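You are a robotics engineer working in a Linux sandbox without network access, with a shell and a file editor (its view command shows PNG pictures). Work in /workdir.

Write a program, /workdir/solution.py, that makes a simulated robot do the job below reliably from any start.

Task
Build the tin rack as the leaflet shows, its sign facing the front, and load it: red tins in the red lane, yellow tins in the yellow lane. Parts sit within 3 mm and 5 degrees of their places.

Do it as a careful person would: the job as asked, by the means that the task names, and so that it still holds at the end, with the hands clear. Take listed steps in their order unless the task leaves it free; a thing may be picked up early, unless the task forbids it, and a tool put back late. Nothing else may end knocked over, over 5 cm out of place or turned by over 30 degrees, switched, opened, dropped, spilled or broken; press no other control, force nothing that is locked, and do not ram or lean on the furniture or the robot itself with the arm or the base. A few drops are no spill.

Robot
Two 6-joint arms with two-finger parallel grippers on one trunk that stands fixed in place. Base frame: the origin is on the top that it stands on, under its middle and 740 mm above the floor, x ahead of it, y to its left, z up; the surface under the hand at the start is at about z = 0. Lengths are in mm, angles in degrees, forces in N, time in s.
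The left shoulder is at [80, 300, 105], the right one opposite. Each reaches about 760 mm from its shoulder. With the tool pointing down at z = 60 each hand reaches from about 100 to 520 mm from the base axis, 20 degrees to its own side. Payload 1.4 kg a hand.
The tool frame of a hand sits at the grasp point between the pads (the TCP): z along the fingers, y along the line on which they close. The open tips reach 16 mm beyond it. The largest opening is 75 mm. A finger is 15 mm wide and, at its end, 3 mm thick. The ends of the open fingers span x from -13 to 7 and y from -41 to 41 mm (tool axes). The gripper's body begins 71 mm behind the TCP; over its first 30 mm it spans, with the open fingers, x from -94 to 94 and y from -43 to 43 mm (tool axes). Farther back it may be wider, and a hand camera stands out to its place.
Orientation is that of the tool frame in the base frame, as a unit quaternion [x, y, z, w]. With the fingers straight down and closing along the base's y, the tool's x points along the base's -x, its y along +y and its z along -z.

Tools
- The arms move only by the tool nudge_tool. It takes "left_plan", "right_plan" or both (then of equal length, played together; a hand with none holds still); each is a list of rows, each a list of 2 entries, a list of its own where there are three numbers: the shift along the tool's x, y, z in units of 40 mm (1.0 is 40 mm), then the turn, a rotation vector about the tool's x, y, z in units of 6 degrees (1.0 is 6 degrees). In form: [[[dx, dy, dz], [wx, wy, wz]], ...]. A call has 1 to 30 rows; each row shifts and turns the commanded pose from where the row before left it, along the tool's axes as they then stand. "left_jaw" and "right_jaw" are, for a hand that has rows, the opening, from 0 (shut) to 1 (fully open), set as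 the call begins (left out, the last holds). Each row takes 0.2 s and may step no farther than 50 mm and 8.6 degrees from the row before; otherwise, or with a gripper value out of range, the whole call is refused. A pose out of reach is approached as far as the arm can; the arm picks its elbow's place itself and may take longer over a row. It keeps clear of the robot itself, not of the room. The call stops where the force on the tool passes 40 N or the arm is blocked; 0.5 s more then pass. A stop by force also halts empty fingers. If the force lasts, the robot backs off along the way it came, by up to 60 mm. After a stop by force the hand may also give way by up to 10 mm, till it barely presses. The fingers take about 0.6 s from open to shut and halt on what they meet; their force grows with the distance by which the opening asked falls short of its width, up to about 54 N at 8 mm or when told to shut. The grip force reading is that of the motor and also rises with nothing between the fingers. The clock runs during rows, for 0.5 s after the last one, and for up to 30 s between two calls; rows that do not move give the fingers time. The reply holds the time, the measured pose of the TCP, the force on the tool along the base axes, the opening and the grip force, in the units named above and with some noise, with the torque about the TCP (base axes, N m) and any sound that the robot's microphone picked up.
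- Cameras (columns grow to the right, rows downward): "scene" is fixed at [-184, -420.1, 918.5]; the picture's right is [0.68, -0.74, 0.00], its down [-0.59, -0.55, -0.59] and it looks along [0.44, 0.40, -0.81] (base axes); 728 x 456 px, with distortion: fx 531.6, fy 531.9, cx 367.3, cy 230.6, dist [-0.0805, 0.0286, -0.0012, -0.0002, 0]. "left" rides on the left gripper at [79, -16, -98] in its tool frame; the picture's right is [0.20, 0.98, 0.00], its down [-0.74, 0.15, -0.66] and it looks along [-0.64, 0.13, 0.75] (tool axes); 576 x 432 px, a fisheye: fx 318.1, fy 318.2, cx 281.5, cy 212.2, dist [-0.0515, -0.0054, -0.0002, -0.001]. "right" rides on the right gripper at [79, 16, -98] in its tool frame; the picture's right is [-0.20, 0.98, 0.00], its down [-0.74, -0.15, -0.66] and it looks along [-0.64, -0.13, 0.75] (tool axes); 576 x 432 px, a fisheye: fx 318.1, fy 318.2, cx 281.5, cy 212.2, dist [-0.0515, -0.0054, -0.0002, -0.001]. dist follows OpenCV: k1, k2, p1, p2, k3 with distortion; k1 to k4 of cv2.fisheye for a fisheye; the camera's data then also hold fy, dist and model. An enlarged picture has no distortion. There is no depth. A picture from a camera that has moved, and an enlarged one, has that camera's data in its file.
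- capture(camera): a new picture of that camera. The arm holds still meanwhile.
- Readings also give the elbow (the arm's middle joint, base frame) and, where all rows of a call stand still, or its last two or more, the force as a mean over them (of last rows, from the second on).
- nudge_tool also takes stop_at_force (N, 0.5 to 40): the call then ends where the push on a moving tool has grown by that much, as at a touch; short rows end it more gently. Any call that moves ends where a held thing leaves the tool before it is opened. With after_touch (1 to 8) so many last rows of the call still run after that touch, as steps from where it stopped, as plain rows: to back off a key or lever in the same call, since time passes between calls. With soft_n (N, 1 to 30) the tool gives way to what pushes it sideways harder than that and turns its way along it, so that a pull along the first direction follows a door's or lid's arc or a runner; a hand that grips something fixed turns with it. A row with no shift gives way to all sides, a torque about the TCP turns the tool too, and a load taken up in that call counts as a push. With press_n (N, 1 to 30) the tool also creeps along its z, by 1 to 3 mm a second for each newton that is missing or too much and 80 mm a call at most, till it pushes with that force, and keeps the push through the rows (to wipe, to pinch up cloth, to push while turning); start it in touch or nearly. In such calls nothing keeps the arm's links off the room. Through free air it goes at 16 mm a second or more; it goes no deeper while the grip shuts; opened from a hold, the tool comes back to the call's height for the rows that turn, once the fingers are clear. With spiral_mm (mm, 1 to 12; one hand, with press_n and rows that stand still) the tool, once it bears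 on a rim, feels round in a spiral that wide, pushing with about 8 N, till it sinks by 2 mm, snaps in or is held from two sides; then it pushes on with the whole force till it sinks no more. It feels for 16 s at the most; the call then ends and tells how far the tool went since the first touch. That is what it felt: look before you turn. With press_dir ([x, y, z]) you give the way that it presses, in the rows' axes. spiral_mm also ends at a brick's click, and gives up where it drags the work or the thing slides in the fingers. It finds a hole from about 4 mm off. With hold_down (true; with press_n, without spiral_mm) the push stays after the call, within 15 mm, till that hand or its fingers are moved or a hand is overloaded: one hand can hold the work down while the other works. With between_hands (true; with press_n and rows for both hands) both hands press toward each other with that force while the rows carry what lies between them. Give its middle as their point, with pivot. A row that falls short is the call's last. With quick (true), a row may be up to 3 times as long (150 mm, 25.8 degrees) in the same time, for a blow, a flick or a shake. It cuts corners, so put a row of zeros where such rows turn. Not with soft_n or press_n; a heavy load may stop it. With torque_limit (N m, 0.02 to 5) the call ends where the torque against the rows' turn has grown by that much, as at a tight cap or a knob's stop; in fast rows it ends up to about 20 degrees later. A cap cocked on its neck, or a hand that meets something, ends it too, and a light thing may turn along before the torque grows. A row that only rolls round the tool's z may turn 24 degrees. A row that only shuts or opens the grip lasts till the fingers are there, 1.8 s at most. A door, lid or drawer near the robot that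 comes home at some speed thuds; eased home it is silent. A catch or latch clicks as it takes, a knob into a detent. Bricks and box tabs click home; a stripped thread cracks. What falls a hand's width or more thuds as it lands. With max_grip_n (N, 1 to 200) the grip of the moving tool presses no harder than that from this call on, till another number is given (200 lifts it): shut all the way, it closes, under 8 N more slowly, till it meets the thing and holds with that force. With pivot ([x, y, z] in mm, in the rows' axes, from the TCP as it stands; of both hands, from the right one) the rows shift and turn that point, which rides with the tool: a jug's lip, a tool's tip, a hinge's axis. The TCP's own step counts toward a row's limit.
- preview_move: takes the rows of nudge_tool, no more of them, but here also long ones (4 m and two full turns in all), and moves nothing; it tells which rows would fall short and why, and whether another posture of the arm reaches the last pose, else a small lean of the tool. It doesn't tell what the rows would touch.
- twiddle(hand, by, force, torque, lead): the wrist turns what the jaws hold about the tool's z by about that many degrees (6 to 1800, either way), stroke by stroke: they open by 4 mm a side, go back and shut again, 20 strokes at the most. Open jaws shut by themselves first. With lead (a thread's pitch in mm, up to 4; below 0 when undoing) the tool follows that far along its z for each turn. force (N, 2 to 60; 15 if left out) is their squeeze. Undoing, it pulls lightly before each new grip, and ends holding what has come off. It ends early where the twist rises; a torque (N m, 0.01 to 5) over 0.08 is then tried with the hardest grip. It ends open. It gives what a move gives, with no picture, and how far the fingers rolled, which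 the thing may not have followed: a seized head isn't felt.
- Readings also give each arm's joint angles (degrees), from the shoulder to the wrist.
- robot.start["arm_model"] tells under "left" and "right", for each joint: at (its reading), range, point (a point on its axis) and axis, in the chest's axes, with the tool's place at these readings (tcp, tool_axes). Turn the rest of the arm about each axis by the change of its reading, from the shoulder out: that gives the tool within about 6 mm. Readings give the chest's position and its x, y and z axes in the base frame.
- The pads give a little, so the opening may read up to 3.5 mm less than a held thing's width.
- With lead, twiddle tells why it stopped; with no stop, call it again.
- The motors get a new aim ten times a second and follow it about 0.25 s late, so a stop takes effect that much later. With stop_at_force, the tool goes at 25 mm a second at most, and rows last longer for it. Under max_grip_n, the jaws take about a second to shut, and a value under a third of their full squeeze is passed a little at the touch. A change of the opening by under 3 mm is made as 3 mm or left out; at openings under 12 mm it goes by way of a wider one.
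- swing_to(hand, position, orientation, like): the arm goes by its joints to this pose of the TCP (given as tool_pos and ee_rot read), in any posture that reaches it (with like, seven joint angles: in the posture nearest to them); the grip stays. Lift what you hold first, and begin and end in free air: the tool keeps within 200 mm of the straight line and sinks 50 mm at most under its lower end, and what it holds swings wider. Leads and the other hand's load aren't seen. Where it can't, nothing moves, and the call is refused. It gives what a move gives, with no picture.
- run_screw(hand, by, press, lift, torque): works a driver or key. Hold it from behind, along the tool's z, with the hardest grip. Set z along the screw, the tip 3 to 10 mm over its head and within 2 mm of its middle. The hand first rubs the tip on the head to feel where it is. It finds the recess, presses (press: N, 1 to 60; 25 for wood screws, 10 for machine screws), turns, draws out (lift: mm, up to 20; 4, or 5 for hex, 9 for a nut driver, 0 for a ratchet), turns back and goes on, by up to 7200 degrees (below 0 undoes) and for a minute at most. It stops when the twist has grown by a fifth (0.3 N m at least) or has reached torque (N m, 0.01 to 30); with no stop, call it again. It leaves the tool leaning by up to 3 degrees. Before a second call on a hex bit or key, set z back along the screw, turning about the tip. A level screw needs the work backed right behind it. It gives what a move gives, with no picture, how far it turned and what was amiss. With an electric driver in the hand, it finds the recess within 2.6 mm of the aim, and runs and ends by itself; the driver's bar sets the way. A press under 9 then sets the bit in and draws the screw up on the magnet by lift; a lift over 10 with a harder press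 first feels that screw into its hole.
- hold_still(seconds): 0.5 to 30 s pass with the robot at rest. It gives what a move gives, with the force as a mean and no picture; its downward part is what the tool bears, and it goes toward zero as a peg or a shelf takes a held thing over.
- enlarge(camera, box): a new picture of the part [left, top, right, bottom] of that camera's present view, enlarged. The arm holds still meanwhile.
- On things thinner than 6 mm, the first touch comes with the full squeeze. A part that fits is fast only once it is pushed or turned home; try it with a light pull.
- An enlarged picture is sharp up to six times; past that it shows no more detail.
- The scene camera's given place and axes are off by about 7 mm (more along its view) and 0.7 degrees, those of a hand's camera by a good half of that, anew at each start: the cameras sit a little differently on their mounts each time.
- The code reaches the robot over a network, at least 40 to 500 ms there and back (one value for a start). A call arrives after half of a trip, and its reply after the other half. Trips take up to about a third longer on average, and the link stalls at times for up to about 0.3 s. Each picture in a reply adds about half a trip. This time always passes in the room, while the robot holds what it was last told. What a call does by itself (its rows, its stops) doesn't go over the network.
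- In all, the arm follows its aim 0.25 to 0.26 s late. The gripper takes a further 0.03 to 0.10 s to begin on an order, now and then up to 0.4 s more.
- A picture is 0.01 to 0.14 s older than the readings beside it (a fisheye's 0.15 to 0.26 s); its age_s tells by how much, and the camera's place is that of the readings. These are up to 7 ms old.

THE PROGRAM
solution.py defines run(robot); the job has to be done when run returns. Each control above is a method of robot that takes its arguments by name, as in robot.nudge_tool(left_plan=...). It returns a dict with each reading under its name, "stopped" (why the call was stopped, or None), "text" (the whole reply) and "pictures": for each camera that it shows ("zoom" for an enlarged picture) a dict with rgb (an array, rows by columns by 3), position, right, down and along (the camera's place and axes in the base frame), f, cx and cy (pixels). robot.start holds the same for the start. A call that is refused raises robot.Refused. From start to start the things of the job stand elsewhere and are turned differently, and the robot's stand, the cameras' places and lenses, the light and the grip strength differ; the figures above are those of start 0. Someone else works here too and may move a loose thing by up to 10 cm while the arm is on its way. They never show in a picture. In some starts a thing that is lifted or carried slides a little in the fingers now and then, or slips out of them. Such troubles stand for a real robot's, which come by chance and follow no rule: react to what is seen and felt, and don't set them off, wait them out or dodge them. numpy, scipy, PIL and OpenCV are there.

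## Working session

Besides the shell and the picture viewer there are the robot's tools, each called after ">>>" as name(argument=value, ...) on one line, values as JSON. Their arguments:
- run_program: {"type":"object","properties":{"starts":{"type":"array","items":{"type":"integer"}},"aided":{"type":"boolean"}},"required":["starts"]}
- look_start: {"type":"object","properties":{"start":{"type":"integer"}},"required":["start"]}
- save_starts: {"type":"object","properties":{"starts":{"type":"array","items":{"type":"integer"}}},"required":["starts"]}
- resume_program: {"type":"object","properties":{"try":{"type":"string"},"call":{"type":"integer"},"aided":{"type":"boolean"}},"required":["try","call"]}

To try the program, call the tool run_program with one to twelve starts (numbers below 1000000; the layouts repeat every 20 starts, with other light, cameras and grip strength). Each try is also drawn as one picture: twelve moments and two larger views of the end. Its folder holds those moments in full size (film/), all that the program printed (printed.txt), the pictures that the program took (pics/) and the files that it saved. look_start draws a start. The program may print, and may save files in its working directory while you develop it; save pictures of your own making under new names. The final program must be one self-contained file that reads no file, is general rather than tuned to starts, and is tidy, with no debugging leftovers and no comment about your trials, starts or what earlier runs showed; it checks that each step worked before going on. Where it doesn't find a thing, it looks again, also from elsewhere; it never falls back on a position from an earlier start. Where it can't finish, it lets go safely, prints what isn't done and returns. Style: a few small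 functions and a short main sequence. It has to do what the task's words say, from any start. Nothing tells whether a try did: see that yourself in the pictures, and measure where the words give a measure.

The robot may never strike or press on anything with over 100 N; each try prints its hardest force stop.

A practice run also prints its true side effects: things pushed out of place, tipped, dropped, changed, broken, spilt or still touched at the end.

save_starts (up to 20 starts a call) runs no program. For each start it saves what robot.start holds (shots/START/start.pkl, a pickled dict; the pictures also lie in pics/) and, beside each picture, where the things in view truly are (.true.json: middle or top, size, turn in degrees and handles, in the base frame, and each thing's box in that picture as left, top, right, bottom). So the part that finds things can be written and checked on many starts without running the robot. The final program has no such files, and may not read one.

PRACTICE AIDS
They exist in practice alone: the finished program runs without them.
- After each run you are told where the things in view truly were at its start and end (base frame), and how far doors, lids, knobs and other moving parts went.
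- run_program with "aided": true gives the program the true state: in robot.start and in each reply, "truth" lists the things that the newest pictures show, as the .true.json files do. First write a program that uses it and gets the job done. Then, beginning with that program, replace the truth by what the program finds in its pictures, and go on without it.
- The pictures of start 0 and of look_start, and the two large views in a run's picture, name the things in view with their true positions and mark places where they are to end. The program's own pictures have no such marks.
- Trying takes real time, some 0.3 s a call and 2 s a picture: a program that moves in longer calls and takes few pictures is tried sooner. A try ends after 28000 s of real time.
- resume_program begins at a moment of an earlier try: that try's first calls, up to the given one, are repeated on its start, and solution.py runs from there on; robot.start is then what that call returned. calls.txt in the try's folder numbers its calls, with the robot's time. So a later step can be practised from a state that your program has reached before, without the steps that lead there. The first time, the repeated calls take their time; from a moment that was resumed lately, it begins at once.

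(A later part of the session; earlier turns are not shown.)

```bash
cd /workdir; cat src/e_arm.py src/f_plan.py src/g_look.py
```

```text
class Mishap(Exception):
    """A step did not go as planned."""


class Arm:
    """An arm with its gripper and camera. Poses are true ones: the joints' errors are allowed for."""
    known = True

    def __init__(self, world, side):
        self.world, self.side, self.q = world, side, None
        self.offset = world.unknowns([1.5, 1.5, 1.5, 1.5, 1.5, 3.5])
        self.play = world.unknowns(PLAY)
        self.mount_error = world.unknowns([2.5, 2.5, 4.5, 0.3, 0.3, 0.3])
        self.note(world.robot.start)
        self.aim, self.sent, self.sag, self.friction, self.way = self.q, self.q, np.zeros(6), np.zeros(6), np.zeros(6)
        self.lens = Picture(world.robot.start["pictures"][side])
        self.mount = inv(tool_at(side, self.q)) @ self.lens.pose

    @property
    def other(self):
        return next(arm for arm in self.world.arms if arm is not self)

    def note(self, reply):
        T = shift(*reply[self.side + "_tool_pos"])
        T[:3, :3] = Rot.from_quat(reply[self.side + "_ee_rot"]).as_matrix()
        self.moved_to(T)
        self.opening = reply[self.side + "_finger_gap"]
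        self.shape = hand_shape(round(self.opening * 2) / 2)

    def moved_to(self, reading):
        q = joints_for(self.side, reading)[0]
        if self.q is not None:
            travel = np.maximum(abs(q - self.q) - 0.1, 0)
            keep = np.exp(-travel / 15)
            self.world.forget(self.play, keep, np.hypot(PLAY * np.sqrt(1 - keep ** 2), 0.5 * np.minimum(travel, PLAY)))
        self.q = q

    def chain(self):
        return np.r_[self.offset, self.play]

    def errors(self, x=None):
        x = self.world.x if x is None else x
        return x[self.offset] + x[self.play]

    def pose(self, x=None):
        return tool_at(self.side, self.q + self.errors(x))

    def camera(self, x=None):
        x = self.world.x if x is None else x
        return self.pose(x) @ self.mount @ pose_of(x[self.mount_error])

    def joints(self, T):
        """The readings at which the tool truly has the pose T."""
        return joints_for(self.side, T)[0] - self.errors()

    def nearest(self, T):
        """The same, but where the wrist can't bend that far the tool leans outward."""
        q = self.joints(T)
        for _ in range(12):
            if q[3] > LIMITS[3, 1] - 3:
                at = shift(*T[:3, 3])
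                T = at @ turn(turn(Z, q[0])[:3, 1], 0.4 * (LIMITS[3, 1] - 3 - q[3])) @ inv(at) @ T
                q = self.joints(T)
        return np.clip(q, LIMITS[:, 0] + 2, LIMITS[:, 1] - 2)

    def rows(self, path):
        """The rows that take the command through a list of joint readings."""
        poses = [tool_at(self.side, q) for q in [self.sent] + path]
        steps = [vector_of(inv(a) @ b) for a, b in zip(poses, poses[1:])]
        return [[(v[:3] / 40).tolist(), (v[3:] / 6).tolist()] for v in steps]

    def follow(self, path, opening=None, touching=False):
        """Run through a list of joint readings, one row each, with the joints' sag and friction made up for."""
        jaw = {} if opening is None else {self.side + "_jaw": opening / 75}
        for i in range(0, len(path), 30):
            commands, self.aim = [], self.q
            for q in path[i:i + 30]:
                self.way, self.aim = np.where(abs(q - self.aim) > 0.03, np.sign(q - self.aim), self.way), q
                commands.append(np.clip(q + self.sag + self.friction * self.way, LIMITS[:, 0] + 1, LIMITS[:, 1] - 1))
            reply = self.world.robot.nudge_tool(**{self.side + "_plan": self.rows(commands)}, **jaw)
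            for arm in self.world.arms:
                arm.note(reply)
            self.sent = commands[-1]
            if reply["stopped"] or abs(self.q - self.aim).max() > 5:
                log("SYNC", reply["text"], self.aim, self.q)
                self.aim, self.sent, self.sag = self.q, self.q, np.zeros(6)
                raise Mishap(reply["stopped"] or "the arm fell short of its aim")
            if not touching:
                self.sag = np.clip(self.sag + 0.7 * (self.aim - self.q), -3, 3)

    def feel_friction(self):
        """Turn all joints a little to and fro and see how far they trail."""
        start, lags = self.aim, []
        for way in (1, -1, 1, -1):
            self.follow([start + 1.5 * way * np.array([1, -1, 1, 1, 1, 1])] * 2, touching=True)
            lags.append((self.aim - self.q) * self.way)
        self.friction = np.clip(0.85 * np.mean(lags, 0), 0, 1)
        log("friction", self.friction)

    def stations(self, route, step=30.0):
        path = [self.aim]
        for q in route:
            path += stations(self.side, path[-1], q, step)
        return path[1:]

    def swing(self, route, **options):
        """Move by the joints through a list of joint readings."""
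        self.follow(self.stations(route) + route[-1:], **options)

    def line(self, T, step=15.0, **options):
        """Move the tool straight to the pose T."""
        here = tool_at(self.side, self.aim + self.errors())
        n = int(np.linalg.norm(T[:3, 3] - here[:3, 3]) / step) + 1
        self.swing([self.nearest(blend(here, T, (i + 1) / n)) for i in range(n)], **options)

    def settle(self, T, within=1.0):
        """Trim the tool to the pose T, in free air; its height matters less."""
        for _ in range(3):
            goal = self.nearest(T)
            off = vector_of(inv(tool_at(self.side, goal)) @ tool_at(self.side, self.q))
            if np.linalg.norm(off * (1, 1, 0.5, 1.5, 1.5, 1.5)) > within:
                self.swing([goal])

    def jaw(self, opening):
        """Open or shut the fingers with the arm at ease where it is."""
        self.way = np.zeros(6)
        self.follow([self.q] * 3, opening, touching=True)

    def snap(self, points=None):
        """A picture; given points, one enlarged round them."""
        robot = self.world.robot
        if points is None:
            picture = Picture(robot.capture(camera=self.side)["pictures"][self.side])
        else:
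            size = np.array(self.lens.image.shape[1::-1])
            uv = np.clip(self.lens.project(apply(inv(self.camera()), points)), 0, size)
            half = np.clip(np.ptp(uv, axis=0).max() / 2 + 10, 45, 170)
            middle = np.clip((uv.min(0) + uv.max(0)) / 2, half, size - half)
            picture = Picture(robot.enlarge(camera=self.side, box=np.r_[middle - half, middle + half].tolist())["pictures"]["zoom"])
        self.moved_to(picture.pose @ inv(self.mount))
        return picture


PLAY = np.array([0.2, 0.25, 0.25, 0.2, 0.15, 0.2])


def stations(side, a, b, step):
    """Joint readings from a (left out) to b, no more than step mm and step / 4 degrees apart at the tool."""
    n = 1
    while True:
        path = [a + (b - a) * i / n for i in range(n + 1)]
        poses = [tool_at(side, q) for q in path]
        moves = np.array([vector_of(inv(p) @ q) for p, q in zip(poses, poses[1:])])
        worst = max(np.linalg.norm(moves[:, :3], axis=1).max(), 4 * np.linalg.norm(moves[:, 3:], axis=1).max())
        if worst <= step:
            return path[1:]
        n = int(n * worst / step) + 1


# ---------------------------------------------------------------- keeping clear

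class Obstacles:
    """All that an arm has to keep clear of, as convex solids in the robot's frame."""

    def __init__(self, arm, ignore=()):
        world = arm.world
        solids = list(world.surroundings)
        if arm.other not in ignore:
            solids += limbs(arm.other.side, arm.other.q + arm.other.errors()) + [hull(apply(arm.other.pose(), arm.other.shape.rim))]
        for part in world.parts:
            if part.known and part.parent is not arm and part not in ignore:
                to_part = inv(part.pose())
                solids += [planes @ to_part for planes in part.shape.solids]
        self.arm, self.planes = arm, np.vstack(solids)
        self.starts = np.cumsum([0] + [len(planes) for planes in solids[:-1]])
        carried = [apply(inv(arm.pose()) @ part.pose(), part.shape.rim) for part in world.parts if part.parent is arm]
        self.points = np.vstack([arm.shape.rim] + carried)

    def gap(self, T, points=None):
        """The least distance to an obstacle with the tool at T; below 0 inside one."""
        points = apply(T, self.points if points is None else points)
        return np.maximum.reduceat(points @ self.planes[:, :3].T + self.planes[:, 3], self.starts, axis=1).min()

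    def gap_at(self, q):
        return self.gap(tool_at(self.arm.side, q + self.arm.errors()))


def limbs(side, q):
    """Convex solids round an arm's links and its camera."""
    cube, frames = corners(*[(-38, 38)] * 3), links(side, q)
    joints = [T[:3, 3] for T in frames[1:5]] + [apply(frames[-1], (-HAND[0], 0, -140))]
    return [hull(np.vstack([a + cube, b + cube])) for a, b in zip(joints, joints[1:])] + [hull(apply(frames[-1], CAMERA_BOX))]


def standing_things(leaflet=None):
    """The table, the camera mast, the arms' feet and the leaflet, given by the middle of its foot.

    Till that is known, a slab covers all the parts too.
    """
    x, y, wide = (440, 60, 330) if leaflet is None else (*leaflet, 240)
    solids = [corners((-300, 900), (-900, 900), (-99, 0)), corners((-200, 35), (-60, 60), (0, 900)),
              corners((20, 105), (245, 355), (0, 150)), corners((20, 105), (-355, -245), (0, 150)),
              np.vstack([corners((x, 750), (y - wide, y + wide), [0]), corners((x + 160, 750), (y - wide, y + wide), [280])])]
    if leaflet is None:
        solids.append(corners((100, 700), (-600, 800), (0, 95)))
    return [hull(points) for points in solids]


def travel(arm, goal, margin=25.0, **options):
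    """Go by the joints to the readings goal, raising the hand on the way as far as is needed."""
    obstacles, rng = Obstacles(arm), np.random.default_rng(1)
    ends = [(tool_at(arm.side, q)[:3, 3], max(obstacles.gap_at(q), -3) - 2) for q in (arm.q, goal)]

    def clear(route, wanted):
        for q in arm.stations(route, 20):
            at = tool_at(arm.side, q)[:3, 3]
            if obstacles.gap_at(q) < min([wanted] + [gap + 0.15 * np.linalg.norm(at - end) for end, gap in ends]):
                return False
        path = arm.stations(route)
        preview = arm.world.robot.preview_move(**{arm.side + "_plan": arm.rows(path[::-(len(path) // 30 + 1)][::-1])})
        if "fall short" in preview["text"]:
            log("PREVIEW", preview["text"])
        return "fall short" not in preview["text"]

    for wanted, size in product((margin, margin / 2), np.linspace(0, 45, 120)):
        lift = size * (np.array([0, -0.7, 0, 0, 0, 0]) + rng.normal(0, [0.15, 0.3, 0.5, 0.5, 0.2, 0.1]))
        shares = [(0.5,), (0.0, 1.0), (0.2, 0.8)][rng.integers(3)]
        route = [np.clip(arm.q + (goal - arm.q) * s + lift, LIMITS[:, 0] + 4, LIMITS[:, 1] - 4) for s in shares if size] + [goal]
        if clear(route, wanted):
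            return arm.swing(route, **options)
    raise Mishap("there is no clear way")


def vantages(arm, point, distance, bearing, steep, spread=20.0, margin=30.0):
    """Costs and joint readings, best first, from which the camera has the point in the free upper half of its picture."""
    rng, obstacles, options = np.random.default_rng(0), Obstacles(arm), []
    for _ in range(2000):
        slant, reach = rng.uniform(5, 65), distance * rng.uniform(0.7, 1.2)
        sight = shift(*point) @ turn(Z, bearing + rng.uniform(-spread, spread)) @ turn(Y, 180 - slant) @ turn(Z, rng.uniform(0, 180))
        T = sight @ shift(z=-reach) @ turn(X, -VIEW_ABOVE_AXIS) @ inv(arm.mount)
        q = arm.joints(T)
        if room_of(q) > 6 and np.linalg.norm(T[:2, 3] - SHOULDER[arm.side][:2]) > 190:
            cost = abs(slant - steep) / 30 + 3 * abs(reach / distance - 1) + np.linalg.norm(q - arm.q) / 200 + abs(q[4]) / 100
            options.append((cost, T, q))
    options.sort(key=lambda option: option[0])
    return ((cost, q) for cost, T, q in options if obstacles.gap(T) > margin)


VIEW_ABOVE_AXIS = 19.0


# ---------------------------------------------------------------- finding things

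FROM_ABOVE = {BASE: ([(0, 200, 244)], TOP), KIT: ([(-69, 196, 12), (-23, 196, 12)], 38), RAMP: ([(0, 152, 36)], 24),
              TINS["red"]: ([(0, 64, 52)], 42), TINS["yellow"]: ([(0, 64, 52)], 42)}
LEVELS = {RAMP: 4, TINS["red"]: 36, TINS["yellow"]: 36}
DOUBTS = {RAMP: (7, 7, 5, 3, 3, 5), TINS["red"]: (7, 7, 1, 0.01, 0.5, 5), TINS["yellow"]: (7, 7, 1, 0.01, 0.5, 5)}
ON_TABLE = (8, 8, 0.2, 0.05, 0.05, 4)


def look_at(arm, point, distance, swing=0.0, steep=15.0):
    bearing = own_bearing(arm, point) + swing
    for margin in (40, 25):
        for _, q in vantages(arm, point, distance, bearing, steep, margin=margin):
            return travel(arm, q, opening=75)
    raise Mishap("no view of that place")


def own_bearing(arm, point):
    return np.degrees(np.arctan2(*(point - SHOULDER[arm.side])[1::-1]))


def locate(arm, picture, part, guesses, sigmas):
    """Take the best fit from some guesses for the part's pose, if it is a good one."""
    world, best = arm.world, None
    for guess in guesses:
        part.put(guess, sigmas)
        fit = world.measure(arm, picture, part)
        best = max(best or (fit, guess), (fit, guess), key=lambda option: merit(option[0]))
    part.known = sound(best[0], 0.68) and best[0].cover > 0.75
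    if part.known:
        part.put(best[1], np.multiply(sigmas, (5, 5, 1, 1, 1, 3)))
        world.learn(arm, part, best[0])
    return part.known


def spot(arm, picture, parts):
    """Find in one picture as many as show of some like parts that aren't known yet."""
    world, shape = arm.world, parts[0].shape
    level = LEVELS.get(shape, 0)
    for T in sightings(picture, arm.camera(), world.blockers(arm, None), shape.colour, *FROM_ABOVE[shape]):
        missing = [part for part in parts if not part.known]
        taken = [part for part in world.parts if part.known and part.shape is shape]
        if missing and all(np.linalg.norm((part.pose() - T)[:2, 3]) > 30 for part in taken):
            middle = shift(y=-np.mean([patch[0] for patch in FROM_ABOVE[shape][0]]), z=level)
            guesses = [T @ inv(middle) @ shift(z=level) @ turn(Z, yaw) @ middle for yaw in (0, 180)]
            locate(arm, picture, missing[0], guesses, DOUBTS.get(shape, ON_TABLE))


def search(arm, groups, places):
    """Look at the places, then again from other sides, till all parts of the groups are found."""
    for swing, place in product((0, 50, -50), places):
        if all(part.known for parts in groups for part in parts):
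            return
        point = np.array([*place, 20.0])
        look_at(arm, point, 400, swing)
        picture = arm.snap()
        for parts in groups:
            if not all(part.known for part in parts):
                spot(arm, picture, parts)
    missing = {part.shape.name for parts in groups for part in parts if not part.known}
    if missing:
        raise Mishap("not found: " + ", ".join(sorted(missing)))


def study(arm, part, swings, distance=340.0):
    """Look at a part from several sides, which also tells the arm's errors."""
    for swing in swings:
        look_at(arm, part.pose()[:3, 3], distance, swing, 28)
        arm.world.see(arm, arm.snap(), part)


def survey(world):
    """Find the base and all the parts."""
    left, right = world.arms
    for arm in world.arms:
        world.see(arm, arm.lens, arm)
        arm.line(arm.pose() @ shift(60, 0, -35), 30)
        arm.feel_friction()
    base, kit = Part(world, BASE), Part(world, KIT)
    world.base = base
    search(left, [[base]], [(320, 60)])
    study(left, base, (40, -40))
    search(left, [[kit]], [apply(shift(y=290), base.pose()[:3, 3])[:2]])
    study(left, kit, (45,), 380)
    kit.shape, plates = BARE_BOARD, [Part(world, shape) for shape, _ in PLATES]
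    for plate, (_, y) in zip(plates, PLATES):
        plate.put(kit.pose() @ shift(0, y, BOARD), (0.7, 0.3, 0.1, 0.3, 0.05, 0.2), kit)
    study(right, base, (0, -40, 40))
    ramps, reds, yellows = ([Part(world, shape) for _ in range(n)] for shape, n in ((RAMP, 2), (TINS["red"], 3), (TINS["yellow"], 3)))
    search(right, [reds, yellows, ramps], [(330, -200), (300, -380), (500, -330), (220, -150)])
    basket = apply(kit.pose(), corners((-200, 200), (165, 450), (0, 100)))
    behind = max([450, base.pose()[0, 3] + 130] + [tin.pose()[0, 3] + 50 for tin in reds])
    world.surroundings = standing_things((behind, base.pose()[1, 3])) + [hull(basket)]
    return ramps, plates[3:], plates[1:3], plates[0], reds, yellows
```

```bash
cd /workdir; cat src/h_grip.py src/i_job.py devrun.py build.py lg.sh; cat cfg.txt
```

```text
# ---------------------------------------------------------------- taking and placing

Handling = namedtuple("Handling", "offsets tips entry twins")
UPRIGHT, TURNED = [np.eye(4)], [np.eye(4), turn(Z, 180)]
LEANING = [shift(z=17) @ turn(X, lean) @ shift(z=abs(lean) / 4 - 17) for lean in (0, -8, 8, -16, 16)]
ROLLED = [turn(Z, yaw) @ turn(X, roll) for yaw in (0, 180) for roll in range(-30, 31, 10)]
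HANDLING = {WALL: Handling((5, -10, 20), 25, 8, UPRIGHT), RAMP: Handling((12, 25, 0), 8.5, 5, LEANING),
            BAR: Handling((-36, -26, -16, 16, 26, 36), 15, 28, TURNED),
            SIGN: Handling((-36, -26, -16, 16, 26, 36), 15, 8, UPRIGHT),
            **{tin: Handling((0, -6, 6, -12, 12), -17, 45, ROLLED) for tin in TINS.values()}}
SLID, NUDGED = ((5, 0, 10, 0, 4, 0), (10, 0, 15, 0, 20, 0)), ((6, 6, 3, 3, 3, 5),)
Seat = namedtuple("Seat", "pose cost snug")
Grip = namedtuple("Grip", "ease arm twin tool seat")


def ease_of(obstacles, T, points, rise):
    """From 0 (just possible) to 1, how well the tool can be at T, rise from there and move along its fingers."""
    room = lambda U: room_of(obstacles.arm.joints(U))
    free = (min(room(T), room(shift(z=rise) @ T), room(T @ shift(z=-55)) + 15) - 3) / 8
    return free if free < 0 else min(free, (min(obstacles.gap(T @ shift(z=-back), points) for back in (0, 20)) - 0.5) / 4, 1)


def first(option):
    return option[0]


def best_seat(obstacles, part, tool, seats):
    """How easy the easiest of the seats is with the tool at this pose on the part, and that seat."""
    points, base = hand_shape(part.shape.thickness + 5).rim, part.world.base.pose()
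    return max(((ease_of(obstacles, base @ seat.pose @ tool, points, HANDLING[part.shape].entry + 7) - seat.cost, seat)
                for seat in seats), key=first)


def grips(arm, part, seats):
    """Merits and grips that suit both where the part is and one of its seats."""
    how, points = HANDLING[part.shape], hand_shape(part.shape.thickness + 18).rim
    here, there = Obstacles(arm, [arm.other]), Obstacles(arm, [arm.other, part])
    for x, tilt, side in product(how.offsets, range(-50, 51, 5), (0, 180)):
        height = how.tips + 16 * np.cos(np.radians(tilt)) + (how.tips > 0) * 7 * abs(np.sin(np.radians(tilt)))
        tool = shift(x, 0, height) @ turn(Z, side) @ DOWN @ turn(Y, tilt)
        ease, twin = max(((ease_of(here, part.pose() @ twin @ tool, points, 12) - abs(twin[1, 2]) * (2 if part.shape is RAMP else 0.5), twin)
                          for twin in how.twins), key=first)
        if ease > -0.5:
            other, seat = best_seat(there, part, tool, seats)
            cost = abs(tilt) / 100 + abs(x - max(how.offsets[0], 0)) / 100
            yield min(ease, other) + 0.2 * (ease + other) - cost, Grip(min(ease, other), arm, twin, tool, seat)


def choose_grip(arm, part, seats):
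    """The best grip of this arm or, where that is poor, of the other one."""
    options = list(grips(arm, part, seats))
    if not options or max(options, key=first)[1].ease < 0.2:
        options += [(merit - 0.2, grip) for merit, grip in grips(arm.other, part, seats)]
    grip = max(options, key=first, default=(0, None))[1]
    if grip is None or grip.ease < -0.5:
        raise Mishap(f"there is no way to grip the {part.shape.name}")
    log("grip", part.shape.name, round(grip.ease, 2), grip.tool[:3, 3], grip.tool[:3, 2], grip.twin[1, :3], vector_of(grip.seat.pose), grip.arm.side)
    return grip


def holds(arm, part):
    return abs(arm.opening + 1 - part.shape.thickness) < 2.6 and arm.opening > 0.8


def pick(part, grip, lift=50):
    """Take the part, looking on the way in that it is still there, and lift it clear."""
    world, arm = part.world, grip.arm
    goal = lambda back: part.pose() @ grip.twin @ grip.tool @ shift(z=-back)
    travel(arm, arm.nearest(goal(60)), opening=min(part.shape.thickness + 22, 73))
    part.doubt((1.5, 1.5, 0.5, 0, 0, 0.5))
    for back in (22, 0):
        if not world.see(arm, arm.snap(), part, doubts=NUDGED):
            part.known = False
            raise Mishap(f"the {part.shape.name} is not where it was")
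        arm.line(goal(back))
        arm.settle(goal(back), 2.0)
    arm.jaw(0)
    if not holds(arm, part):
        raise Mishap(f"the fingers missed the {part.shape.name}")
    off = vector_of(inv(goal(0)) @ arm.pose()) * (1, 0, 1, 0, 1, 0)
    part.put(arm.pose() @ inv(grip.tool @ pose_of(off)), (2, 0.6, 2, 0.7, 1.5, 0.7), arm)
    arm.line(shift(z=lift) @ arm.pose(), 10)


def blur_of(lens, camera, shape, T, solids):
    """How unsure, in mm, a picture from that camera pose would leave a shape at T."""
    M = inv(camera) @ T
    edges = seen_edges(lens, shape, M, [(inv(camera) @ U, planes, margin) for U, planes, margin in solids])
    J = edge_motion(lens, M, edges)[3] * np.linalg.norm(M[:3, 3]) / 300 if len(edges) else np.zeros((0, 6))
    return np.sqrt(np.diag(inv(J.T @ J + 0.1 * np.eye(6))) @ (1, 1, 1, 1, 1, 1))


def watch(part, grip):
    """Bring the free hand out of the way, to where its camera will best see the rack and the part over its seat."""
    world, arm, eye, base = part.world, grip.arm, grip.arm.other, part.world.base.pose()
    T, tool = shift(z=HANDLING[part.shape].entry / 2) @ base @ grip.seat.pose, grip.tool
    hand = hand_shape(part.shape.thickness)
    solids = [(other.pose(), planes, 0.0) for other in world.parts if other.known and other is not part for planes in other.shape.solids]
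    solids += [(T @ tool, planes, 1.5) for planes in hand.solids]
    solids += [(np.eye(4), planes, 0.0) for planes in limbs(arm.side, joints_for(arm.side, T @ tool)[0])]
    in_the_way = hull(np.vstack([apply(shift(z=z) @ U @ tool, hand.rim) for z in (0, 70) for U in (T, part.pose() @ grip.twin)]))

    def cost(q):
        pose = tool_at(eye.side, q + eye.errors())
        camera = pose @ eye.mount
        gap = (apply(pose, eye.shape.rim) @ in_the_way[:, :3].T + in_the_way[:, 3]).max(1).min()
        blur = blur_of(eye.lens, camera, part.shape, T, solids) + blur_of(eye.lens, camera, BASE, base, [s for s in solids if s[1] is not BASE.solids[0]])
        return np.log(blur) + max(0, 100 - gap) / 40

    point = apply(base, (0, 0, 45))
    options = [(cost(q) + extra / 10, q) for extra, q in islice(vantages(eye, point, 390, own_bearing(eye, point), 45, 50, 40), 0, 200, 4)]
    best = min(options + [(cost(eye.q) - 0.05, None)], key=first)
    log("watch", round(np.exp(best[0]), 2), best[1])
    if best[1] is not None:
        travel(eye, best[1], opening=75)


def overlook(eye, part):
    """A picture of the rack and a part from the watching hand. It tells where the base is."""
    world, base = eye.world, eye.world.base
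    picture = eye.snap(np.vstack([apply(thing.pose(), thing.shape.rim) for thing in (base, part)]))
    if not world.see(eye, picture, base, doubts=((3, 3, 0, 0, 0, 2),)):
        base.known = False
        raise Mishap("the base is not where it was")
    return picture


def check_held(arm, part, both=True):
    """Measure the held part and the rack together, with the other hand's camera and the hand's own."""
    world = arm.world
    if not holds(arm, part):
        raise Mishap(f"the {part.shape.name} slipped out")
    part.doubt((1, 0, 1, 0, 0.7, 0))
    seen = world.see(arm.other, overlook(arm.other, part), part, doubts=SLID)
    if both or not seen:
        picture = arm.snap()
        world.see(arm, picture, world.base, 0.75)
        if not world.see(arm, picture, part, doubts=() if seen else SLID) and not seen:
            raise Mishap(f"the {part.shape.name} in the hand can't be made out")


def misfit(part, seat):
    """How far any point of the part is from where it belongs: across, and upward."""
    off = apply(inv(part.world.base.pose() @ seat) @ part.pose(), part.shape.rim) - part.shape.rim
    off = off @ seat[:3, :3].T
    return np.linalg.norm(off[:, :2], axis=1).max(), off[:, 2].max()


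def feel_in(arm, part, seat, entry):
    """Lower the part, one end first, swaying a little so that it drops in where it fits."""
    tool, end, path = inv(part.pose()) @ arm.pose(), shift(x=part.shape.rim[:, 0].max() - 20), []
    for k in range(1, 30):
        height = np.interp(k, (0, 14, 26), (entry + 4, entry - 5, -6))
        sway, dip = np.interp(k, (0, 3, 22, 27), (0, 1, 1, 0)), np.interp(k, (0, 12, 22), (0.7, 0.7, 0))
        wobble = sway * np.array([1.0 * np.sin(0.7 * k), 1.2 * np.sin(1.05 * k), 0, 0, 0, 0.3 * np.sin(0.5 * k)])
        path.append(arm.nearest(shift(z=height) @ seat @ end @ pose_of(wobble) @ turn(Y, dip) @ inv(end) @ tool))
    arm.swing(path, touching=True)


def let_go(arm, part):
    arm.jaw(part.shape.thickness + (7 if part.shape.thickness > 50 else 10))
    part.put(part.pose(), (1.5, 1.5, 1.5, 1, 1, 0.7), None if part.shape is BASE else arm.world.base)
    arm.line(arm.pose() @ shift(z=-55))


def place(arm, part, seat):
    """Carry the held part to its seat, work it in and let go."""
    world, entry = arm.world, HANDLING[part.shape].entry
    over = lambda height: shift(z=height) @ world.base.pose() @ seat.pose @ inv(part.pose()) @ arm.pose()
    travel(arm, arm.nearest(over(entry + 25)), 35)
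    check_held(arm, part)
    for attempt in range(5):
        arm.line(over(entry + 7))
        arm.settle(over(entry + 7))
        check_held(arm, part)
        arm.settle(over(entry + 6), 0.8)
        log("entry", vector_of(inv(world.base.pose() @ seat.pose) @ part.pose()), "sag", arm.sag)
        if seat.snug:
            feel_in(arm, part, world.base.pose() @ seat.pose, entry)
        else:
            arm.line(over(-1), 5, touching=True)
        log("felt", vector_of(inv(world.base.pose() @ seat.pose) @ part.pose()))
        world.base.doubt((0.5, 0.5, 0, 0, 0, 0.2))
        check_held(arm, part, False)
        across, up = misfit(part, seat.pose)
        log("seen", vector_of(inv(world.base.pose() @ seat.pose) @ part.pose()), round(across, 1), round(up, 1))
        if up < min(0.6 * entry, 8) or not seat.snug:
            return let_go(arm, part)
    raise Mishap(f"the {part.shape.name} doesn't go in")


# ---------------------------------------------------------------- the job

ALONG = turn(Z, 90)
SLOPE = (RAMP_HIGH - RAMP_LOW) / 152
Step = namedtuple("Step", "arm part home seats")


def snug_step(arm, part, home, rests=()):
    return Step(arm, part, home, [Seat(home, 0, True)] + list(rests))


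def tin_step(arm, tin, x, k):
    """Tin number k of a lane is let go a little uphill of where it will come to rest."""
    on_ramp = lambda y: shift(x, y, TOP - 5 + (RAMP_LOW + RAMP_HIGH) / 2 + SLOPE * (y - RAMP_Y) + TIN_R * np.hypot(1, SLOPE))
    y = WALL_Y - NOTCH + 3 + TIN_R + k * 2 * TIN_R / np.hypot(1, SLOPE)
    releases = product((8, 11), (0, 10, 20), (5, 9, 13)) if k == 2 else product((14, 22, 32), (0, 10), [1])
    seats = [Seat(shift(z=high) @ on_ramp(y + spare) @ turn(X, roll), spare / 150 + high / 40, False) for spare, roll, high in releases]
    return Step(arm, tin, on_ramp(y), seats)


def leaflet(world, ramps, walls, bars, sign, reds, yellows):
    """The steps in the leaflet's order, with the parts' places in the base's frame."""
    left, right = world.arms
    rests = [Seat(shift(x, 0, TOP) @ turn(Z, yaw), 0.6 if 45 <= yaw <= 90 else 0.85, False)
             for x, yaw in product((60,), (50, 65, 120, 135, -50, -65, -120, -135, 30, 150, -30, -150))]
    steps = [snug_step(right, ramp, shift(x, RAMP_Y, TOP - 5) @ ALONG, rests) for ramp, x in zip(ramps, (-40, 40))]
    steps += [snug_step(left, wall, shift(x, WALL_Y, TOP - 8) @ ALONG) for wall, x in zip(walls, (-PITCH, 0, PITCH))]
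    steps += [snug_step(left, bar, shift(0, WALL_Y + y, TOP - 8 + top - 28)) for bar, y, top in zip(bars[::-1], (NOTCH, -NOTCH), (HIGH, LOW))]
    steps += [snug_step(left, sign, shift(0, SIGN_Y, TOP - 8))]
    return steps + [tin_step(right, tin, x, k) for tins, x in ((reds, -40), (yellows, 40)) for k, tin in enumerate(tins)]


def do(step):
    arm, part, world = step.arm, step.part, step.arm.world
    for attempt in range(3):
        grip = choose_grip(step.arm, part, step.seats)
        arm = grip.arm
        watch(part, grip)
        pick(part, grip)
        place(arm, part, grip.seat)
        if part.shape in TINS.values():
            part.put(world.base.pose() @ step.home, (1.5, 2, 1, 0.01, 1, 1), world.base)
        seen = world.see(arm.other, overlook(arm.other, part), part, doubts=NUDGED)
        across, up = misfit(part, step.home)
        log("final", seen, vector_of(inv(world.base.pose() @ step.home) @ part.pose()), round(across, 1), round(up, 1))
        if up < 2.5 and across < 4:
            return
    raise Mishap("gave up")


def run(robot):
    world = World(robot)
    steps = leaflet(world, *survey(world))
    for step in steps:
        do(step)
# ---- development helpers (never in the final file)
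import pickle, time
np.set_printoptions(precision=2,suppress=True,linewidth=170)
LOG=open('log.txt','w')
def log(*a): print(*a,file=LOG,flush=True)
def truth_pose(t):
    n=t['name']; c=np.array(t['centre'],float); yaw=t['yaw']; z0=t['foot_top_z'][0]
    if n=='tin rack base': return BASE, shift(c[0],c[1],z0)@turn(Z,yaw)
    if n=='lane wall': return WALL, shift(c[0],c[1],z0)@turn(Z,yaw+90)
    if n=='cross bar': return BAR, shift(c[0],c[1],z0)@turn(Z,yaw)
    if n=='rack sign': return SIGN, shift(c[0],c[1],z0)@turn(Z,yaw)
    if n=='lane ramp': return RAMP, shift(c[0],c[1],c[2]-16)@turn(Z,yaw+90)
    if n=='tomato paste tin': return TINS['red'], shift(*c)@turn(Z,yaw)
    if n=='chilli paste tin': return TINS['yellow'], shift(*c)@turn(Z,yaw)
    return None,None
_n=[0,None,None,0]
_measure=World.measure
_init=Picture.__init__
def _pinit(self,data):
    _init(self,data); self.data=data
Picture.__init__=_pinit
def _m(self,eye,picture,thing):
    guess,cov=self.expect(eye,thing); bl=self.blockers(eye,thing)
    t0=time.process_time()
    f=_measure(self,eye,picture,thing)
    if _n[1] is not picture:
        _n[0]+=1; _n[1]=picture; _n[3]=0
        im=cv2.resize(picture.data['rgb'][...,::-1],None,fx=1.5,fy=1.5,interpolation=cv2.INTER_CUBIC)
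        _n[2]=(255*(im/255.)**0.7).astype(np.uint8)
    e=seen_edges(picture,thing.shape,f.pose,bl)
    for u,v in picture.project(apply(f.pose,e[:,:3])):
        cv2.circle(_n[2],(int((u+0.5)*24-8),int((v+0.5)*24-8)),9,(0,255,0) if f.share>=0.6 else (0,0,255),-1,cv2.LINE_AA,4)
    cv2.imwrite(f'o{_n[0]:03d}.jpg',_n[2],[1,88])
    pickle.dump(dict(pic=picture.data,name=thing.shape.name,guess=guess,cov=cov,blockers=bl,pose=f.pose,opening=eye.opening),open(f'm{_n[0]:03d}_{_n[3]}.pkl','wb')); _n[3]+=1
    log(f'  o{_n[0]:03d} {eye.side[0]} {thing.shape.name:10s} {f.share:.2f}/{f.support:.2f}/{f.count} d',vector_of(inv(guess)@f.pose),'s',np.sqrt(np.diag(cov)),f'{time.process_time()-t0:.1f}s')
    return f
World.measure=_m
class Spy:
    def __init__(s,robot): s.r=robot; s.n=0; s.spent={}; s.t0=time.time(); s.start=robot.start; s.Refused=robot.Refused
    def __getattr__(s,name):
        f=getattr(s.r,name)
        def call(**k):
            t0=time.time(); r=f(**k); s.n+=1; s.spent[name]=s.spent.get(name,0)+time.time()-t0
            if 'time' in r and name not in('capture','enlarge'): s.last=r
            if 'truth' in r: s.truth=r['truth']
            if name not in('capture','enlarge','preview_move'):
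                side='left' if 'left_plan' in k else 'right'
                o={a:(np.round(b,1).tolist() if not isinstance(b,str) else b) for a,b in k.items() if 'plan' not in a}
                extra=' '.join(l for l in r['text'].split('\n') if l.split(':')[0] not in s.start and 'mean force' not in l)
                log(f"#{s.n} {r['time']:.0f}s {side[0]} {len(k.get(side+'_plan',[]))} {o or ''} p",np.array(r[side+'_tool_pos']).round(1),'f',np.array(r.get(side+'_mean force',r[side+'_wrist_force'])).round(),'q',np.array(r[side+'_joint angles'])[[0,1,3,4,5,6]].round().astype(int),'g',r[side+'_finger_gap'],r['stopped'] or '',extra[:300])
            return r
        return call

# ---- checkpoints
import copyreg, os, glob, io
def _shape_named(n,o): return hand_shape(o) if n=='hand' else globals()[n]if n in globals() else TINS[n]
class _P(pickle.Pickler):
    def persistent_id(s,o):
        if isinstance(o,Spy): return ('robot',0)
        if isinstance(o,Shape):
            for n,v in list(globals().items())+list(TINS.items()):
                if v is o: return (n,0)
            return ('hand',75)
def checkpoint(tag,world,state):
    with open(f'ck_{tag}_{world.robot.n}.pkl','wb') as f: _P(f).dump((world,state))
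    log('== checkpoint',tag,'call',world.robot.n,'real',round(time.time()-world.robot.t0),{k[:4]:round(v) for k,v in world.robot.spent.items()})
def restore(path,robot):
    class U(pickle.Unpickler):
        def persistent_load(s,k): return robot if k[0]=='robot' else _shape_named(*k)
        def find_class(s,m,n): return globals()[n] if n in('World','Arm','Part','Picture','Step','Seat') else super().find_class(m,n)
    world,state=U(open(path,'rb')).load()
    for a in world.arms: a.shape=hand_shape(round(a.opening*2)/2)
    return world,state
import sys as _sys, types as _types
_mod=_types.ModuleType('devsol'); _sys.modules['devsol']=_mod
for _c in (World,Arm,Part,Picture): _c.__module__='devsol'; setattr(_mod,_c.__name__,_c)
def run(robot):
    robot=Spy(robot)
    cfg=eval(open('/workdir/cfg.txt').read())
    if cfg.get('resume'):
        path=glob.glob('/workdir/runs/%s*/ck_%s_*.pkl'%cfg['resume'])[0]
        world,(found,k0)=restore(path,robot); robot.n=int(path.split('_')[-1][:-4])
    else:
        world=World(robot); found=survey(world); k0=0
        for p in world.parts: log(p.shape.name,vector_of(p.pose()))
    steps=leaflet(world,*found)
    for k,step in enumerate(steps):
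        if k0<=k<cfg.get('until',99) and k not in cfg.get('skip',()):
            checkpoint(k,world,(found,k)); do(step)
    checkpoint(min(cfg.get('until',99),len(steps)),world,(found,cfg.get('until',99)))
import sys,glob
parts=sorted(f for f in glob.glob('/workdir/src/[a-x]_*.py'))
s=''.join(open(f).read() for f in parts)
open('/workdir/core.py','w').write(s)
for extra in sys.argv[1:]: s+='\n'+open(extra).read()
open('/workdir/solution.py','w').write(s)
#!/bin/bash
# lg.sh RUNPREFIX FROM TO : compact log
D=$(ls -d /workdir/runs/$1* | tail -1)
sed -n "${2:-1},${3:-\$}p" $D/log.txt | grep -v "^#.* g [0-9.]* *$" | sed 's/ s \[.*//; s/  */ /g; s/np.float64//g; s/array//g' | cut -c1-${4:-200}
{}
```

```bash
cd /workdir; ls runs; ls runs/019_start0 | grep -v "^[mo][0-9]" | head -50; ls runs/019_start0/film; cat exp_rep.py
```

```text
002_start0
003_start0
004_start15
005_start0
006_start0
006_start5
007_start0
007_start13
008_start0
009_start11
009_start14
009_start15
009_start17
009_start3
009_start8
010_start0
011_start0
012_start0
013_start0
014_start0
015_start0
016_start0
017_start0
018_start0
019_start0
020_start0
calls.txt
ck_0_40.pkl
ck_10_418.pkl
ck_11_446.pkl
ck_12_476.pkl
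ck_13_507.pkl
ck_14_534.pkl
ck_1_112.pkl
ck_2_164.pkl
ck_3_196.pkl
ck_4_225.pkl
ck_5_252.pkl
ck_6_287.pkl
ck_7_337.pkl
ck_8_362.pkl
ck_9_389.pkl
film
film.png
log.txt
pics
printed.txt
solution.py
00_0s.png
01_37s.png
02_74s.png
03_101s.png
04_151s.png
05_210s.png
06_293s.png
07_413s.png
08_572s.png
09_672s.png
10_786s.png
11_885s.png
def run(robot):
    robot=Spy(robot); w=World(robot); out=[]
    arm=w.right
    arm.line(arm.pose()@shift(60,0,-35),30); arm.feel_friction()
    T=shift(330,40,130)@DOWN@turn(Y,-25)
    travel(arm,arm.nearest(T),5)
    T=shift(330,40,70)@DOWN@turn(Y,-15)
    arm.line(T); g=arm.nearest(T); up=arm.nearest(shift(z=16)@T)
    def rec(tag,t0,s0):
        r=robot.last; out.append((tag,arm.sent-g,arm.q-g,vector_of(tool_at('right',arm.q))[:3]-tool_at('right',g)[:3,3],time.time()-t0,r['time']-s0,arm.q.copy(),r['right_wrist_force'],r['right_wrist_torque']))
    rng=np.random.default_rng(0)
    for tag,n,side in (('n2',2,0),('n2s',2,1),('n4s',4,1),('n8s',8,1),('n1s',1,1)):
        for i in range(7):
            u=up+side*np.array([0.8,0,0,0,1.2,1.2]); t0=time.time(); s0=robot.last['time']
            arm.follow([u,u]+[u+(g-u)*(k+1)/n for k in range(n)],touching=True); rec(tag,t0,s0)
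    fr=arm.friction.copy(); arm.friction=0*fr
    S=np.array([0.7,-0.8,0.8,0.7,0.7,0.7])
    for tag,sh in (('dith',(1,1,-0.8,-0.8,0.55,0.55,-0.3,-0.3,0)),('dith1',(1.6,-1.4,1.2,-1,0.8,-0.6,0.4,-0.2,0))):
        for i in range(7):
            t0=time.time(); s0=robot.last['time']; arm.follow([up]+[g+S*s for s in sh],touching=True); rec(tag,t0,s0)
    for tag in ('cap','zoom'):
        for i in range(3):
            t0=time.time(); arm.snap() if tag=='cap' else arm.snap(np.array([[300,0,0],[400,100,0.]])); log(tag,time.time()-t0)
    t0=time.time(); robot.preview_move(right_plan=arm.rows([up])); log('preview',time.time()-t0)
    t0=time.time(); arm.follow([up]*30,touching=True); log('30 rows',time.time()-t0)
    t0=time.process_time()
    while time.process_time()-t0<5: pass
    t0=time.time(); arm.follow([up],touching=True); log('after 5s compute',time.time()-t0)
    pickle.dump(out,open('rep.pkl','wb'))
```

View /workdir/start0/pics/000_scene.png

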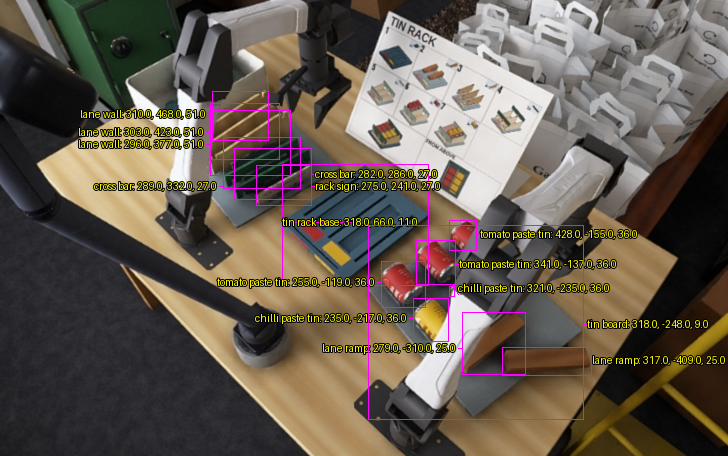

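```bash
cd /workdir; grep -n "checkpoint\|^entry\|^felt\|^seen\|^final\|^grip\|^watch" runs/019_start0/log.txt | sed 's/  */ /g; s/np.float64//g' | cut -c1-170
```

```text
71:== checkpoint 0 call 40
72:grip ramp 0.4 [12. 0. 24.5] [-0. 0. -1.] [0. 1. 0.] [60. 0. 21. 0. 0. 50.] right
73:watch 3.4 [-52.68 -56.79 131.27 62.86 9.98 -98.32]
96:entry [-0.32 -0.46 10.57 -0.19 0.13 0.16] sag [-0.18 -0.42 0.2 -0.4 -0.32 0.17]
98:felt [-0.51 0.13 0.01 0.04 -0.15 -0.09]
101:seen [-0.14 1.29 1.65 0.28 -0.39 -0.18] 1.5 2.3
106:final True [ -5.33 -98.59 6.59 -0.01 0.25 -40.61] 152.7 6.9
107:grip ramp 0.75 [12. 0. 25.93] [ 0.34 0. -0.94] [0. 1. 0.] [-40. 5.5 16. 0. 0. 90. ] right
108:watch 15.87 [-71.28 -27.81 105.11 78.8 20.94 61.7 ]
131:entry [-0.33 -0.26 10.75 -0.14 0.2 0.1 ] sag [-0.02 -0.8 0.4 -0.66 -0.08 0.23]
133:felt [ 1.91 1.41 5.12 1.27 -0.43 0.14]
136:seen [ 0.91 2.37 4.65 1.43 -0.19 0.25] 2.9 5.3
147:entry [ 0.19 -2.05 8.63 -0.3 0.21 -0.07] sag [ 0.07 -0.33 -0.39 -0.14 -0.2 0.1 ]
149:felt [ 0.36 2.5 5.17 1.06 -0.3 0.19]
152:seen [-1.1 3.02 6.07 1.22 0.05 0.27] 3.6 6.5
164:entry [ 1.08 2.12 14.24 0.46 -0.44 0.01] sag [-0.06 -0.81 0.73 -0.64 0.1 0.06]
166:felt [-0.89 -0.09 1.12 0.4 -0.17 0.12]
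169:seen [-1.11 0.14 1.27 0.48 -0.23 0.09] 1.3 1.7
174:final True [-1.6 -0.15 1.15 0.22 -0.04 -0.06] 1.7 1.3
175:== checkpoint 1 call 112
176:grip ramp 0.4 [12. 0. 24.5] [-0. 0. -1.] [0. 1. 0.] [60. 0. 21. 0. 0. 50.] right
177:watch 2.91 [ -0.03 -35.82 129.11 63.1 -42.03 -105.09]
201:entry [ 1.13 -1.5 9.87 -0.29 -0.14 -0.13] sag [ 0.07 -0.34 0.07 -0.33 -0.21 0.31]
203:felt [-1.22 0.43 1.09 0.04 -0.01 0.24]
206:seen [-0.53 0.67 1.55 -0.01 -0.18 0.19] 1.2 1.8
211:final True [ -5.04 -18.44 5.27 -0.38 -0.04 -39.56] 71.7 5.6
212:grip ramp 0.75 [12. 0. 24.5] [ 0. 0. -1.] [0. 1. 0.] [40. 5.5 16. 0. 0. 90. ] right
213:watch 1.87 None
236:entry [ 0.81 1.65 11.19 0.32 -0.2 0.17] sag [-0.2 -0.52 0.32 -0.35 0.09 0.24]
238:felt [ 0.42 -1.04 -1.48 0.16 -0.06 -0.18]
241:seen [ 0.59 -0.77 -0.82 0.25 -0.12 -0.17] 1.3 -0.6
246:final True [-0.05 0.32 -0.62 -0.17 0.05 -0.21] 0.7 -0.5
247:== checkpoint 2 call 164
248:grip wall 1.0 [ 5. 0. 41.] [ 0. 0. -1.] [0. 1. 0.] [-80. 9.5 13. 0. 0. 90. ] left
249:watch 1.79 [63.34 -8.35 94.11 65.54 -9.83 71.05]
271:entry [ 0.35 -0.55 14.82 -0.08 0.06 -0.1 ] sag [-0.08 0.22 0.11 -0.03 -0.01 -0.02]
273:felt [ 1.23 -1.26 6.77 -0.86 -0.59 0.02]
276:seen [ 0.51 -1.46 7.79 -0.87 -0. -0.02] 1.6 7.8
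284:entry [-0.39 0. 13.76 -0.12 0.19 0.12] sag [-0.16 -0.05 -0.07 -0.05 0.12 0.16]
286:felt [ 0.9 0.04 -1.27 0.12 -0.01 0.24]
289:seen [ 0.82 -0.12 -1. 0.1 0.04 0.23] 1.1 -0.9
294:final True [ 0.78 -0.09 -0.98 -0.07 -0.05 0.1 ] 0.8 -0.9
295:== checkpoint 3 call 196
296:grip wall 1.0 [ 5. 0. 41.] [ 0. 0. -1.] [0. 1. 0.] [ 0. 9.5 13. 0. 0. 90. ] left
297:watch 1.78 [ 37.31 -13.9 85.04 81.03 13.04 69.93]
323:entry [ 0.27 -1.28 14.03 -0.3 0.06 -0.07] sag [ 0.11 -0.42 -0.13 0.02 0.14 0.08]
325:felt [ 0.99 0.62 -0.68 -0.27 -0.35 0.16]
328:seen [ 0.93 0.35 -0.34 -0.29 -0.24 0.14] 1.2 0.1
333:final True [ 0.76 0.41 -0.64 0.01 -0.1 0.07] 0.9 -0.5
334:== checkpoint 4 call 225
335:grip wall 1.0 [ 5. 0. 41.55] [ 0.09 0. -1. ] [0. 1. 0.] [80. 9.5 13. 0. 0. 90. ] left
336:watch 1.83 [ 11.81 -29.28 107.83 74.17 33.1 106.45]
360:entry [-0.23 -0.43 13.24 -0.12 0.24 0.02] sag [-0. -0.31 -0.05 -0.17 0.12 0.13]
362:felt [ 0.3 -0.37 -0.95 -0.34 -0.33 0.14]
365:seen [ 0.81 0. -0.67 -0.27 -0.27 0.26] 1.0 -0.2
370:final True [ 0.79 0.09 -0.59 -0.16 -0.29 0.2 ] 0.9 -0.0
371:== checkpoint 5 call 252
372:grip cross bar 0.87 [-26. 0. 32.27] [ 0.26 -0. -0.97] [ 0. -1. 0.] [ 0. 101.5 68. 0. 0. 0. ] left
373:watch 3.27 None
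395:entry [-0.8 -2.14 32.25 -0.62 0.15 0.13] sag [-0.19 -0.16 -0.02 -0.71 0.01 0.3 ]
397:felt [ 8.25 1.31 15.92 1.75 -2.34 -0.19]
400:seen [ 8.42 0.81 15.69 1.46 -0.35 -0.16] 8.5 16.4
412:entry [ 0.14 1.25 33.62 0.14 -0.12 -0.19] sag [-0.07 -0.26 0.14 -0.27 0.03 0.26]
414:felt [ 1.64 -0.48 -0.64 0.15 -0.35 -0.02]
417:seen [ 1.37 0.01 0.79 0.15 -0.08 0.12] 1.4 0.9
422:final True [ 0.97 -0.12 0.03 0.01 -0.43 0.08] 1.0 0.8
423:== checkpoint 6 call 287
424:grip cross bar 0.87 [16. 0. 31.] [ 0. 0. -1.] [0. 1. 0.] [ 0. -82.5 44.2 0. 0. 0. ] left
425:watch 3.58 None
451:entry [ 10.64 4.45 29.84 7.51 -13.5 0. ] sag [ 1.62 2.67 2.44 -1.95 0.87 -0.73]
453:felt [ 10.71 6.25 18.84 6.2 -10.05 -0.19]
457:seen [ 3.28 5.74 25.06 6.18 -0.13 0.42] 7.3 25.6
470:entry [-7.78 -4.27 34.78 -0.26 0.53 0.27] sag [ 0.3 -0.26 0.89 1.35 0.31 0.26]
472:felt [-11.31 -1.79 15.45 0.52 1.21 0.19]
479:seen [-13.21 -0.42 15.77 0.69 1.28 0.49] 13.3 18.0
491:entry [ 2.09 1.69 32.78 1.45 -2.44 -0.03] sag [-0.07 0.07 0.19 0.03 0.28 0.3 ]
493:felt [-1.74 -1.61 -0.02 0.45 0.28 -0.14]
500:seen [-1.54 -0.7 -0.86 0.42 0.43 -0.02] 1.7 -0.1
505:final True [-1.82 -0.7 -1.52 1. 0.03 -0.2 ] 2.5 -1.4
506:== checkpoint 7 call 337
507:grip sign 0.62 [16. 0. 31.] [ 0. 0. -1.] [0. 1. 0.] [ 0. -111.85 13. 0. 0. 0. ] left
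508:watch 5.68 None
531:entry [ 0.93 0.28 14.25 -0.14 -0.22 -0.03] sag [-0.06 0.07 0.05 -0.1 0.19 -0.08]
533:felt [ 1.95 0.52 -1.42 0.41 -0.28 -0.18]
536:seen [ 1.96 0.46 -0.96 0.45 -0.24 -0.19] 2.1 -0.7
541:final True [ 1.96 0.72 -1.1 0.35 -0.16 -0.12] 2.1 -0.9
542:== checkpoint 8 call 362
543:grip red tin 0.83 [ 0. 0. -1.55] [-0.26 0. -0.97] [ 0. -1. 0.] [-40. -31. 63.8 10. 0. 0. ] right
544:watch 44.89 [-93.9 -33.76 131. 68.05 45.58 -40.73]
571:entry [ 0.19 8.38 50.69 -0.06 -0. 0.04] sag [-0.23 -1.03 1.07 -1.47 -0.07 0.24]
573:felt [-0.39 0.67 0.24 0.06 -0.04 0.18]
580:seen [-1.02 1.46 0.16 0.2 -0.1 0.01] 1.8 0.6
585:final True [ 0.82 -1.31 -0.3 0. 0.73 0.26] 1.9 0.1
586:== checkpoint 9 call 389
587:grip red tin 0.88 [ 0. 0. -1.96] [-0.34 0. -0.94] [0. 1. 0.] [-40. 13.71 68.51 10. 0. 0. ] right
588:watch 19.31 None
614:entry [-3.14 10.06 54.65 0.48 0.72 0.11] sag [-0.38 -1.52 1.21 -1.62 0.02 0.15]
616:felt [ 1.3 -1.96 -0.71 -0.15 -0.05 -0.14]
623:seen [ 0.6 -1.52 -1. -0.15 -0.23 -0.2 ] 1.7 -1.1
628:final True [-2.15 -1.31 -0.45 -0. -0.87 -0.83] 3.3 0.1
629:== checkpoint 10 call 418
630:grip red tin 0.34 [ 0. 0. -2.5] [-0.42 0. -0.91] [ 0. -1. 0.] [-40. 60.42 81.43 10. 0. 0. ] right
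631:watch 5.26 [-71.26 -28.42 104.76 79.03 20.89 61.48]
657:entry [-0.83 10.41 53.97 0.36 0.55 -0.13] sag [-0.23 -1.43 0.51 -1.12 0.03 0.24]
659:felt [-1.13 -0.89 9.55 0.5 1.07 -0.28]
662:seen [ 0.42 1.33 10.83 0.66 1.16 -0.5 ] 1.4 11.9
667:final True [ 0.4 -1.54 -0.58 -0. 0.13 0.06] 1.6 -0.5
668:== checkpoint 11 call 446
669:grip yellow tin 0.88 [ 0. 0. -1.24] [-0.17 0. -0.98] [0. 1. 0.] [ 40. -39. 62.96 0. 0. 0. ] right
670:watch 8.81 [ 0.18 -35.8 129.01 63.5 -41.92 -105.59]
699:entry [-0.58 -0.14 50.44 -0.02 -0.28 0.1 ] sag [-0.48 0.57 0.99 -1.21 0.05 0.46]
701:felt [-2.18 -1. 37.81 1.68 3.24 -0.36]
705:seen [-2.03 -0.33 33.33 1.7 3.18 -0.43] 3.5 36.0
711:final False [ 0. -0. 0. 0. -0. -0.] 0.0 0.0
712:== checkpoint 12 call 476
713:grip yellow tin 0.88 [ 0. 0. -1.06] [-0.09 0. -1. ] [ 0. -1. 0.] [40. 13.71 68.51 10. 0. 0. ] right
714:watch 5.86 [-80.83 -36.41 113.52 77.24 28.31 74.73]
741:entry [-0.26 7.96 48.77 -0.22 -0.16 0.29] sag [-0.34 -1.1 0.55 -0.76 -0.39 0.3 ]
743:felt [ 1.03 4.74 5.58 1.02 0.16 -0.66]
750:seen [ 0.23 5.23 5.44 1.13 -0.07 -0.49] 5.0 6.8
755:final True [ 1.39 -1.56 -0.58 -0. 0.12 0.28] 2.3 -0.5
756:== checkpoint 13 call 507
757:grip yellow tin 0.45 [ 0. 0. -1.24] [-0.17 0. -0.98] [0. 1. 0.] [40. 60.42 81.43 10. 0. 0. ] right
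758:watch 4.81 None
786:entry [ 1.02 7.66 48.51 -0.17 -0.44 -0.03] sag [-0.34 -0.78 0.77 -0.86 -0.29 0.37]
788:felt [-2.41 5.33 17.04 1.84 2.12 -0.22]
797:seen [ -1.6 5.56 25.12 2.1 -24.57 -0.62] 15.8 42.6
803:final False [-0. 0. -0. -0. 0. -0.] 0.0 -0.0
804:== checkpoint 14 call 534
```

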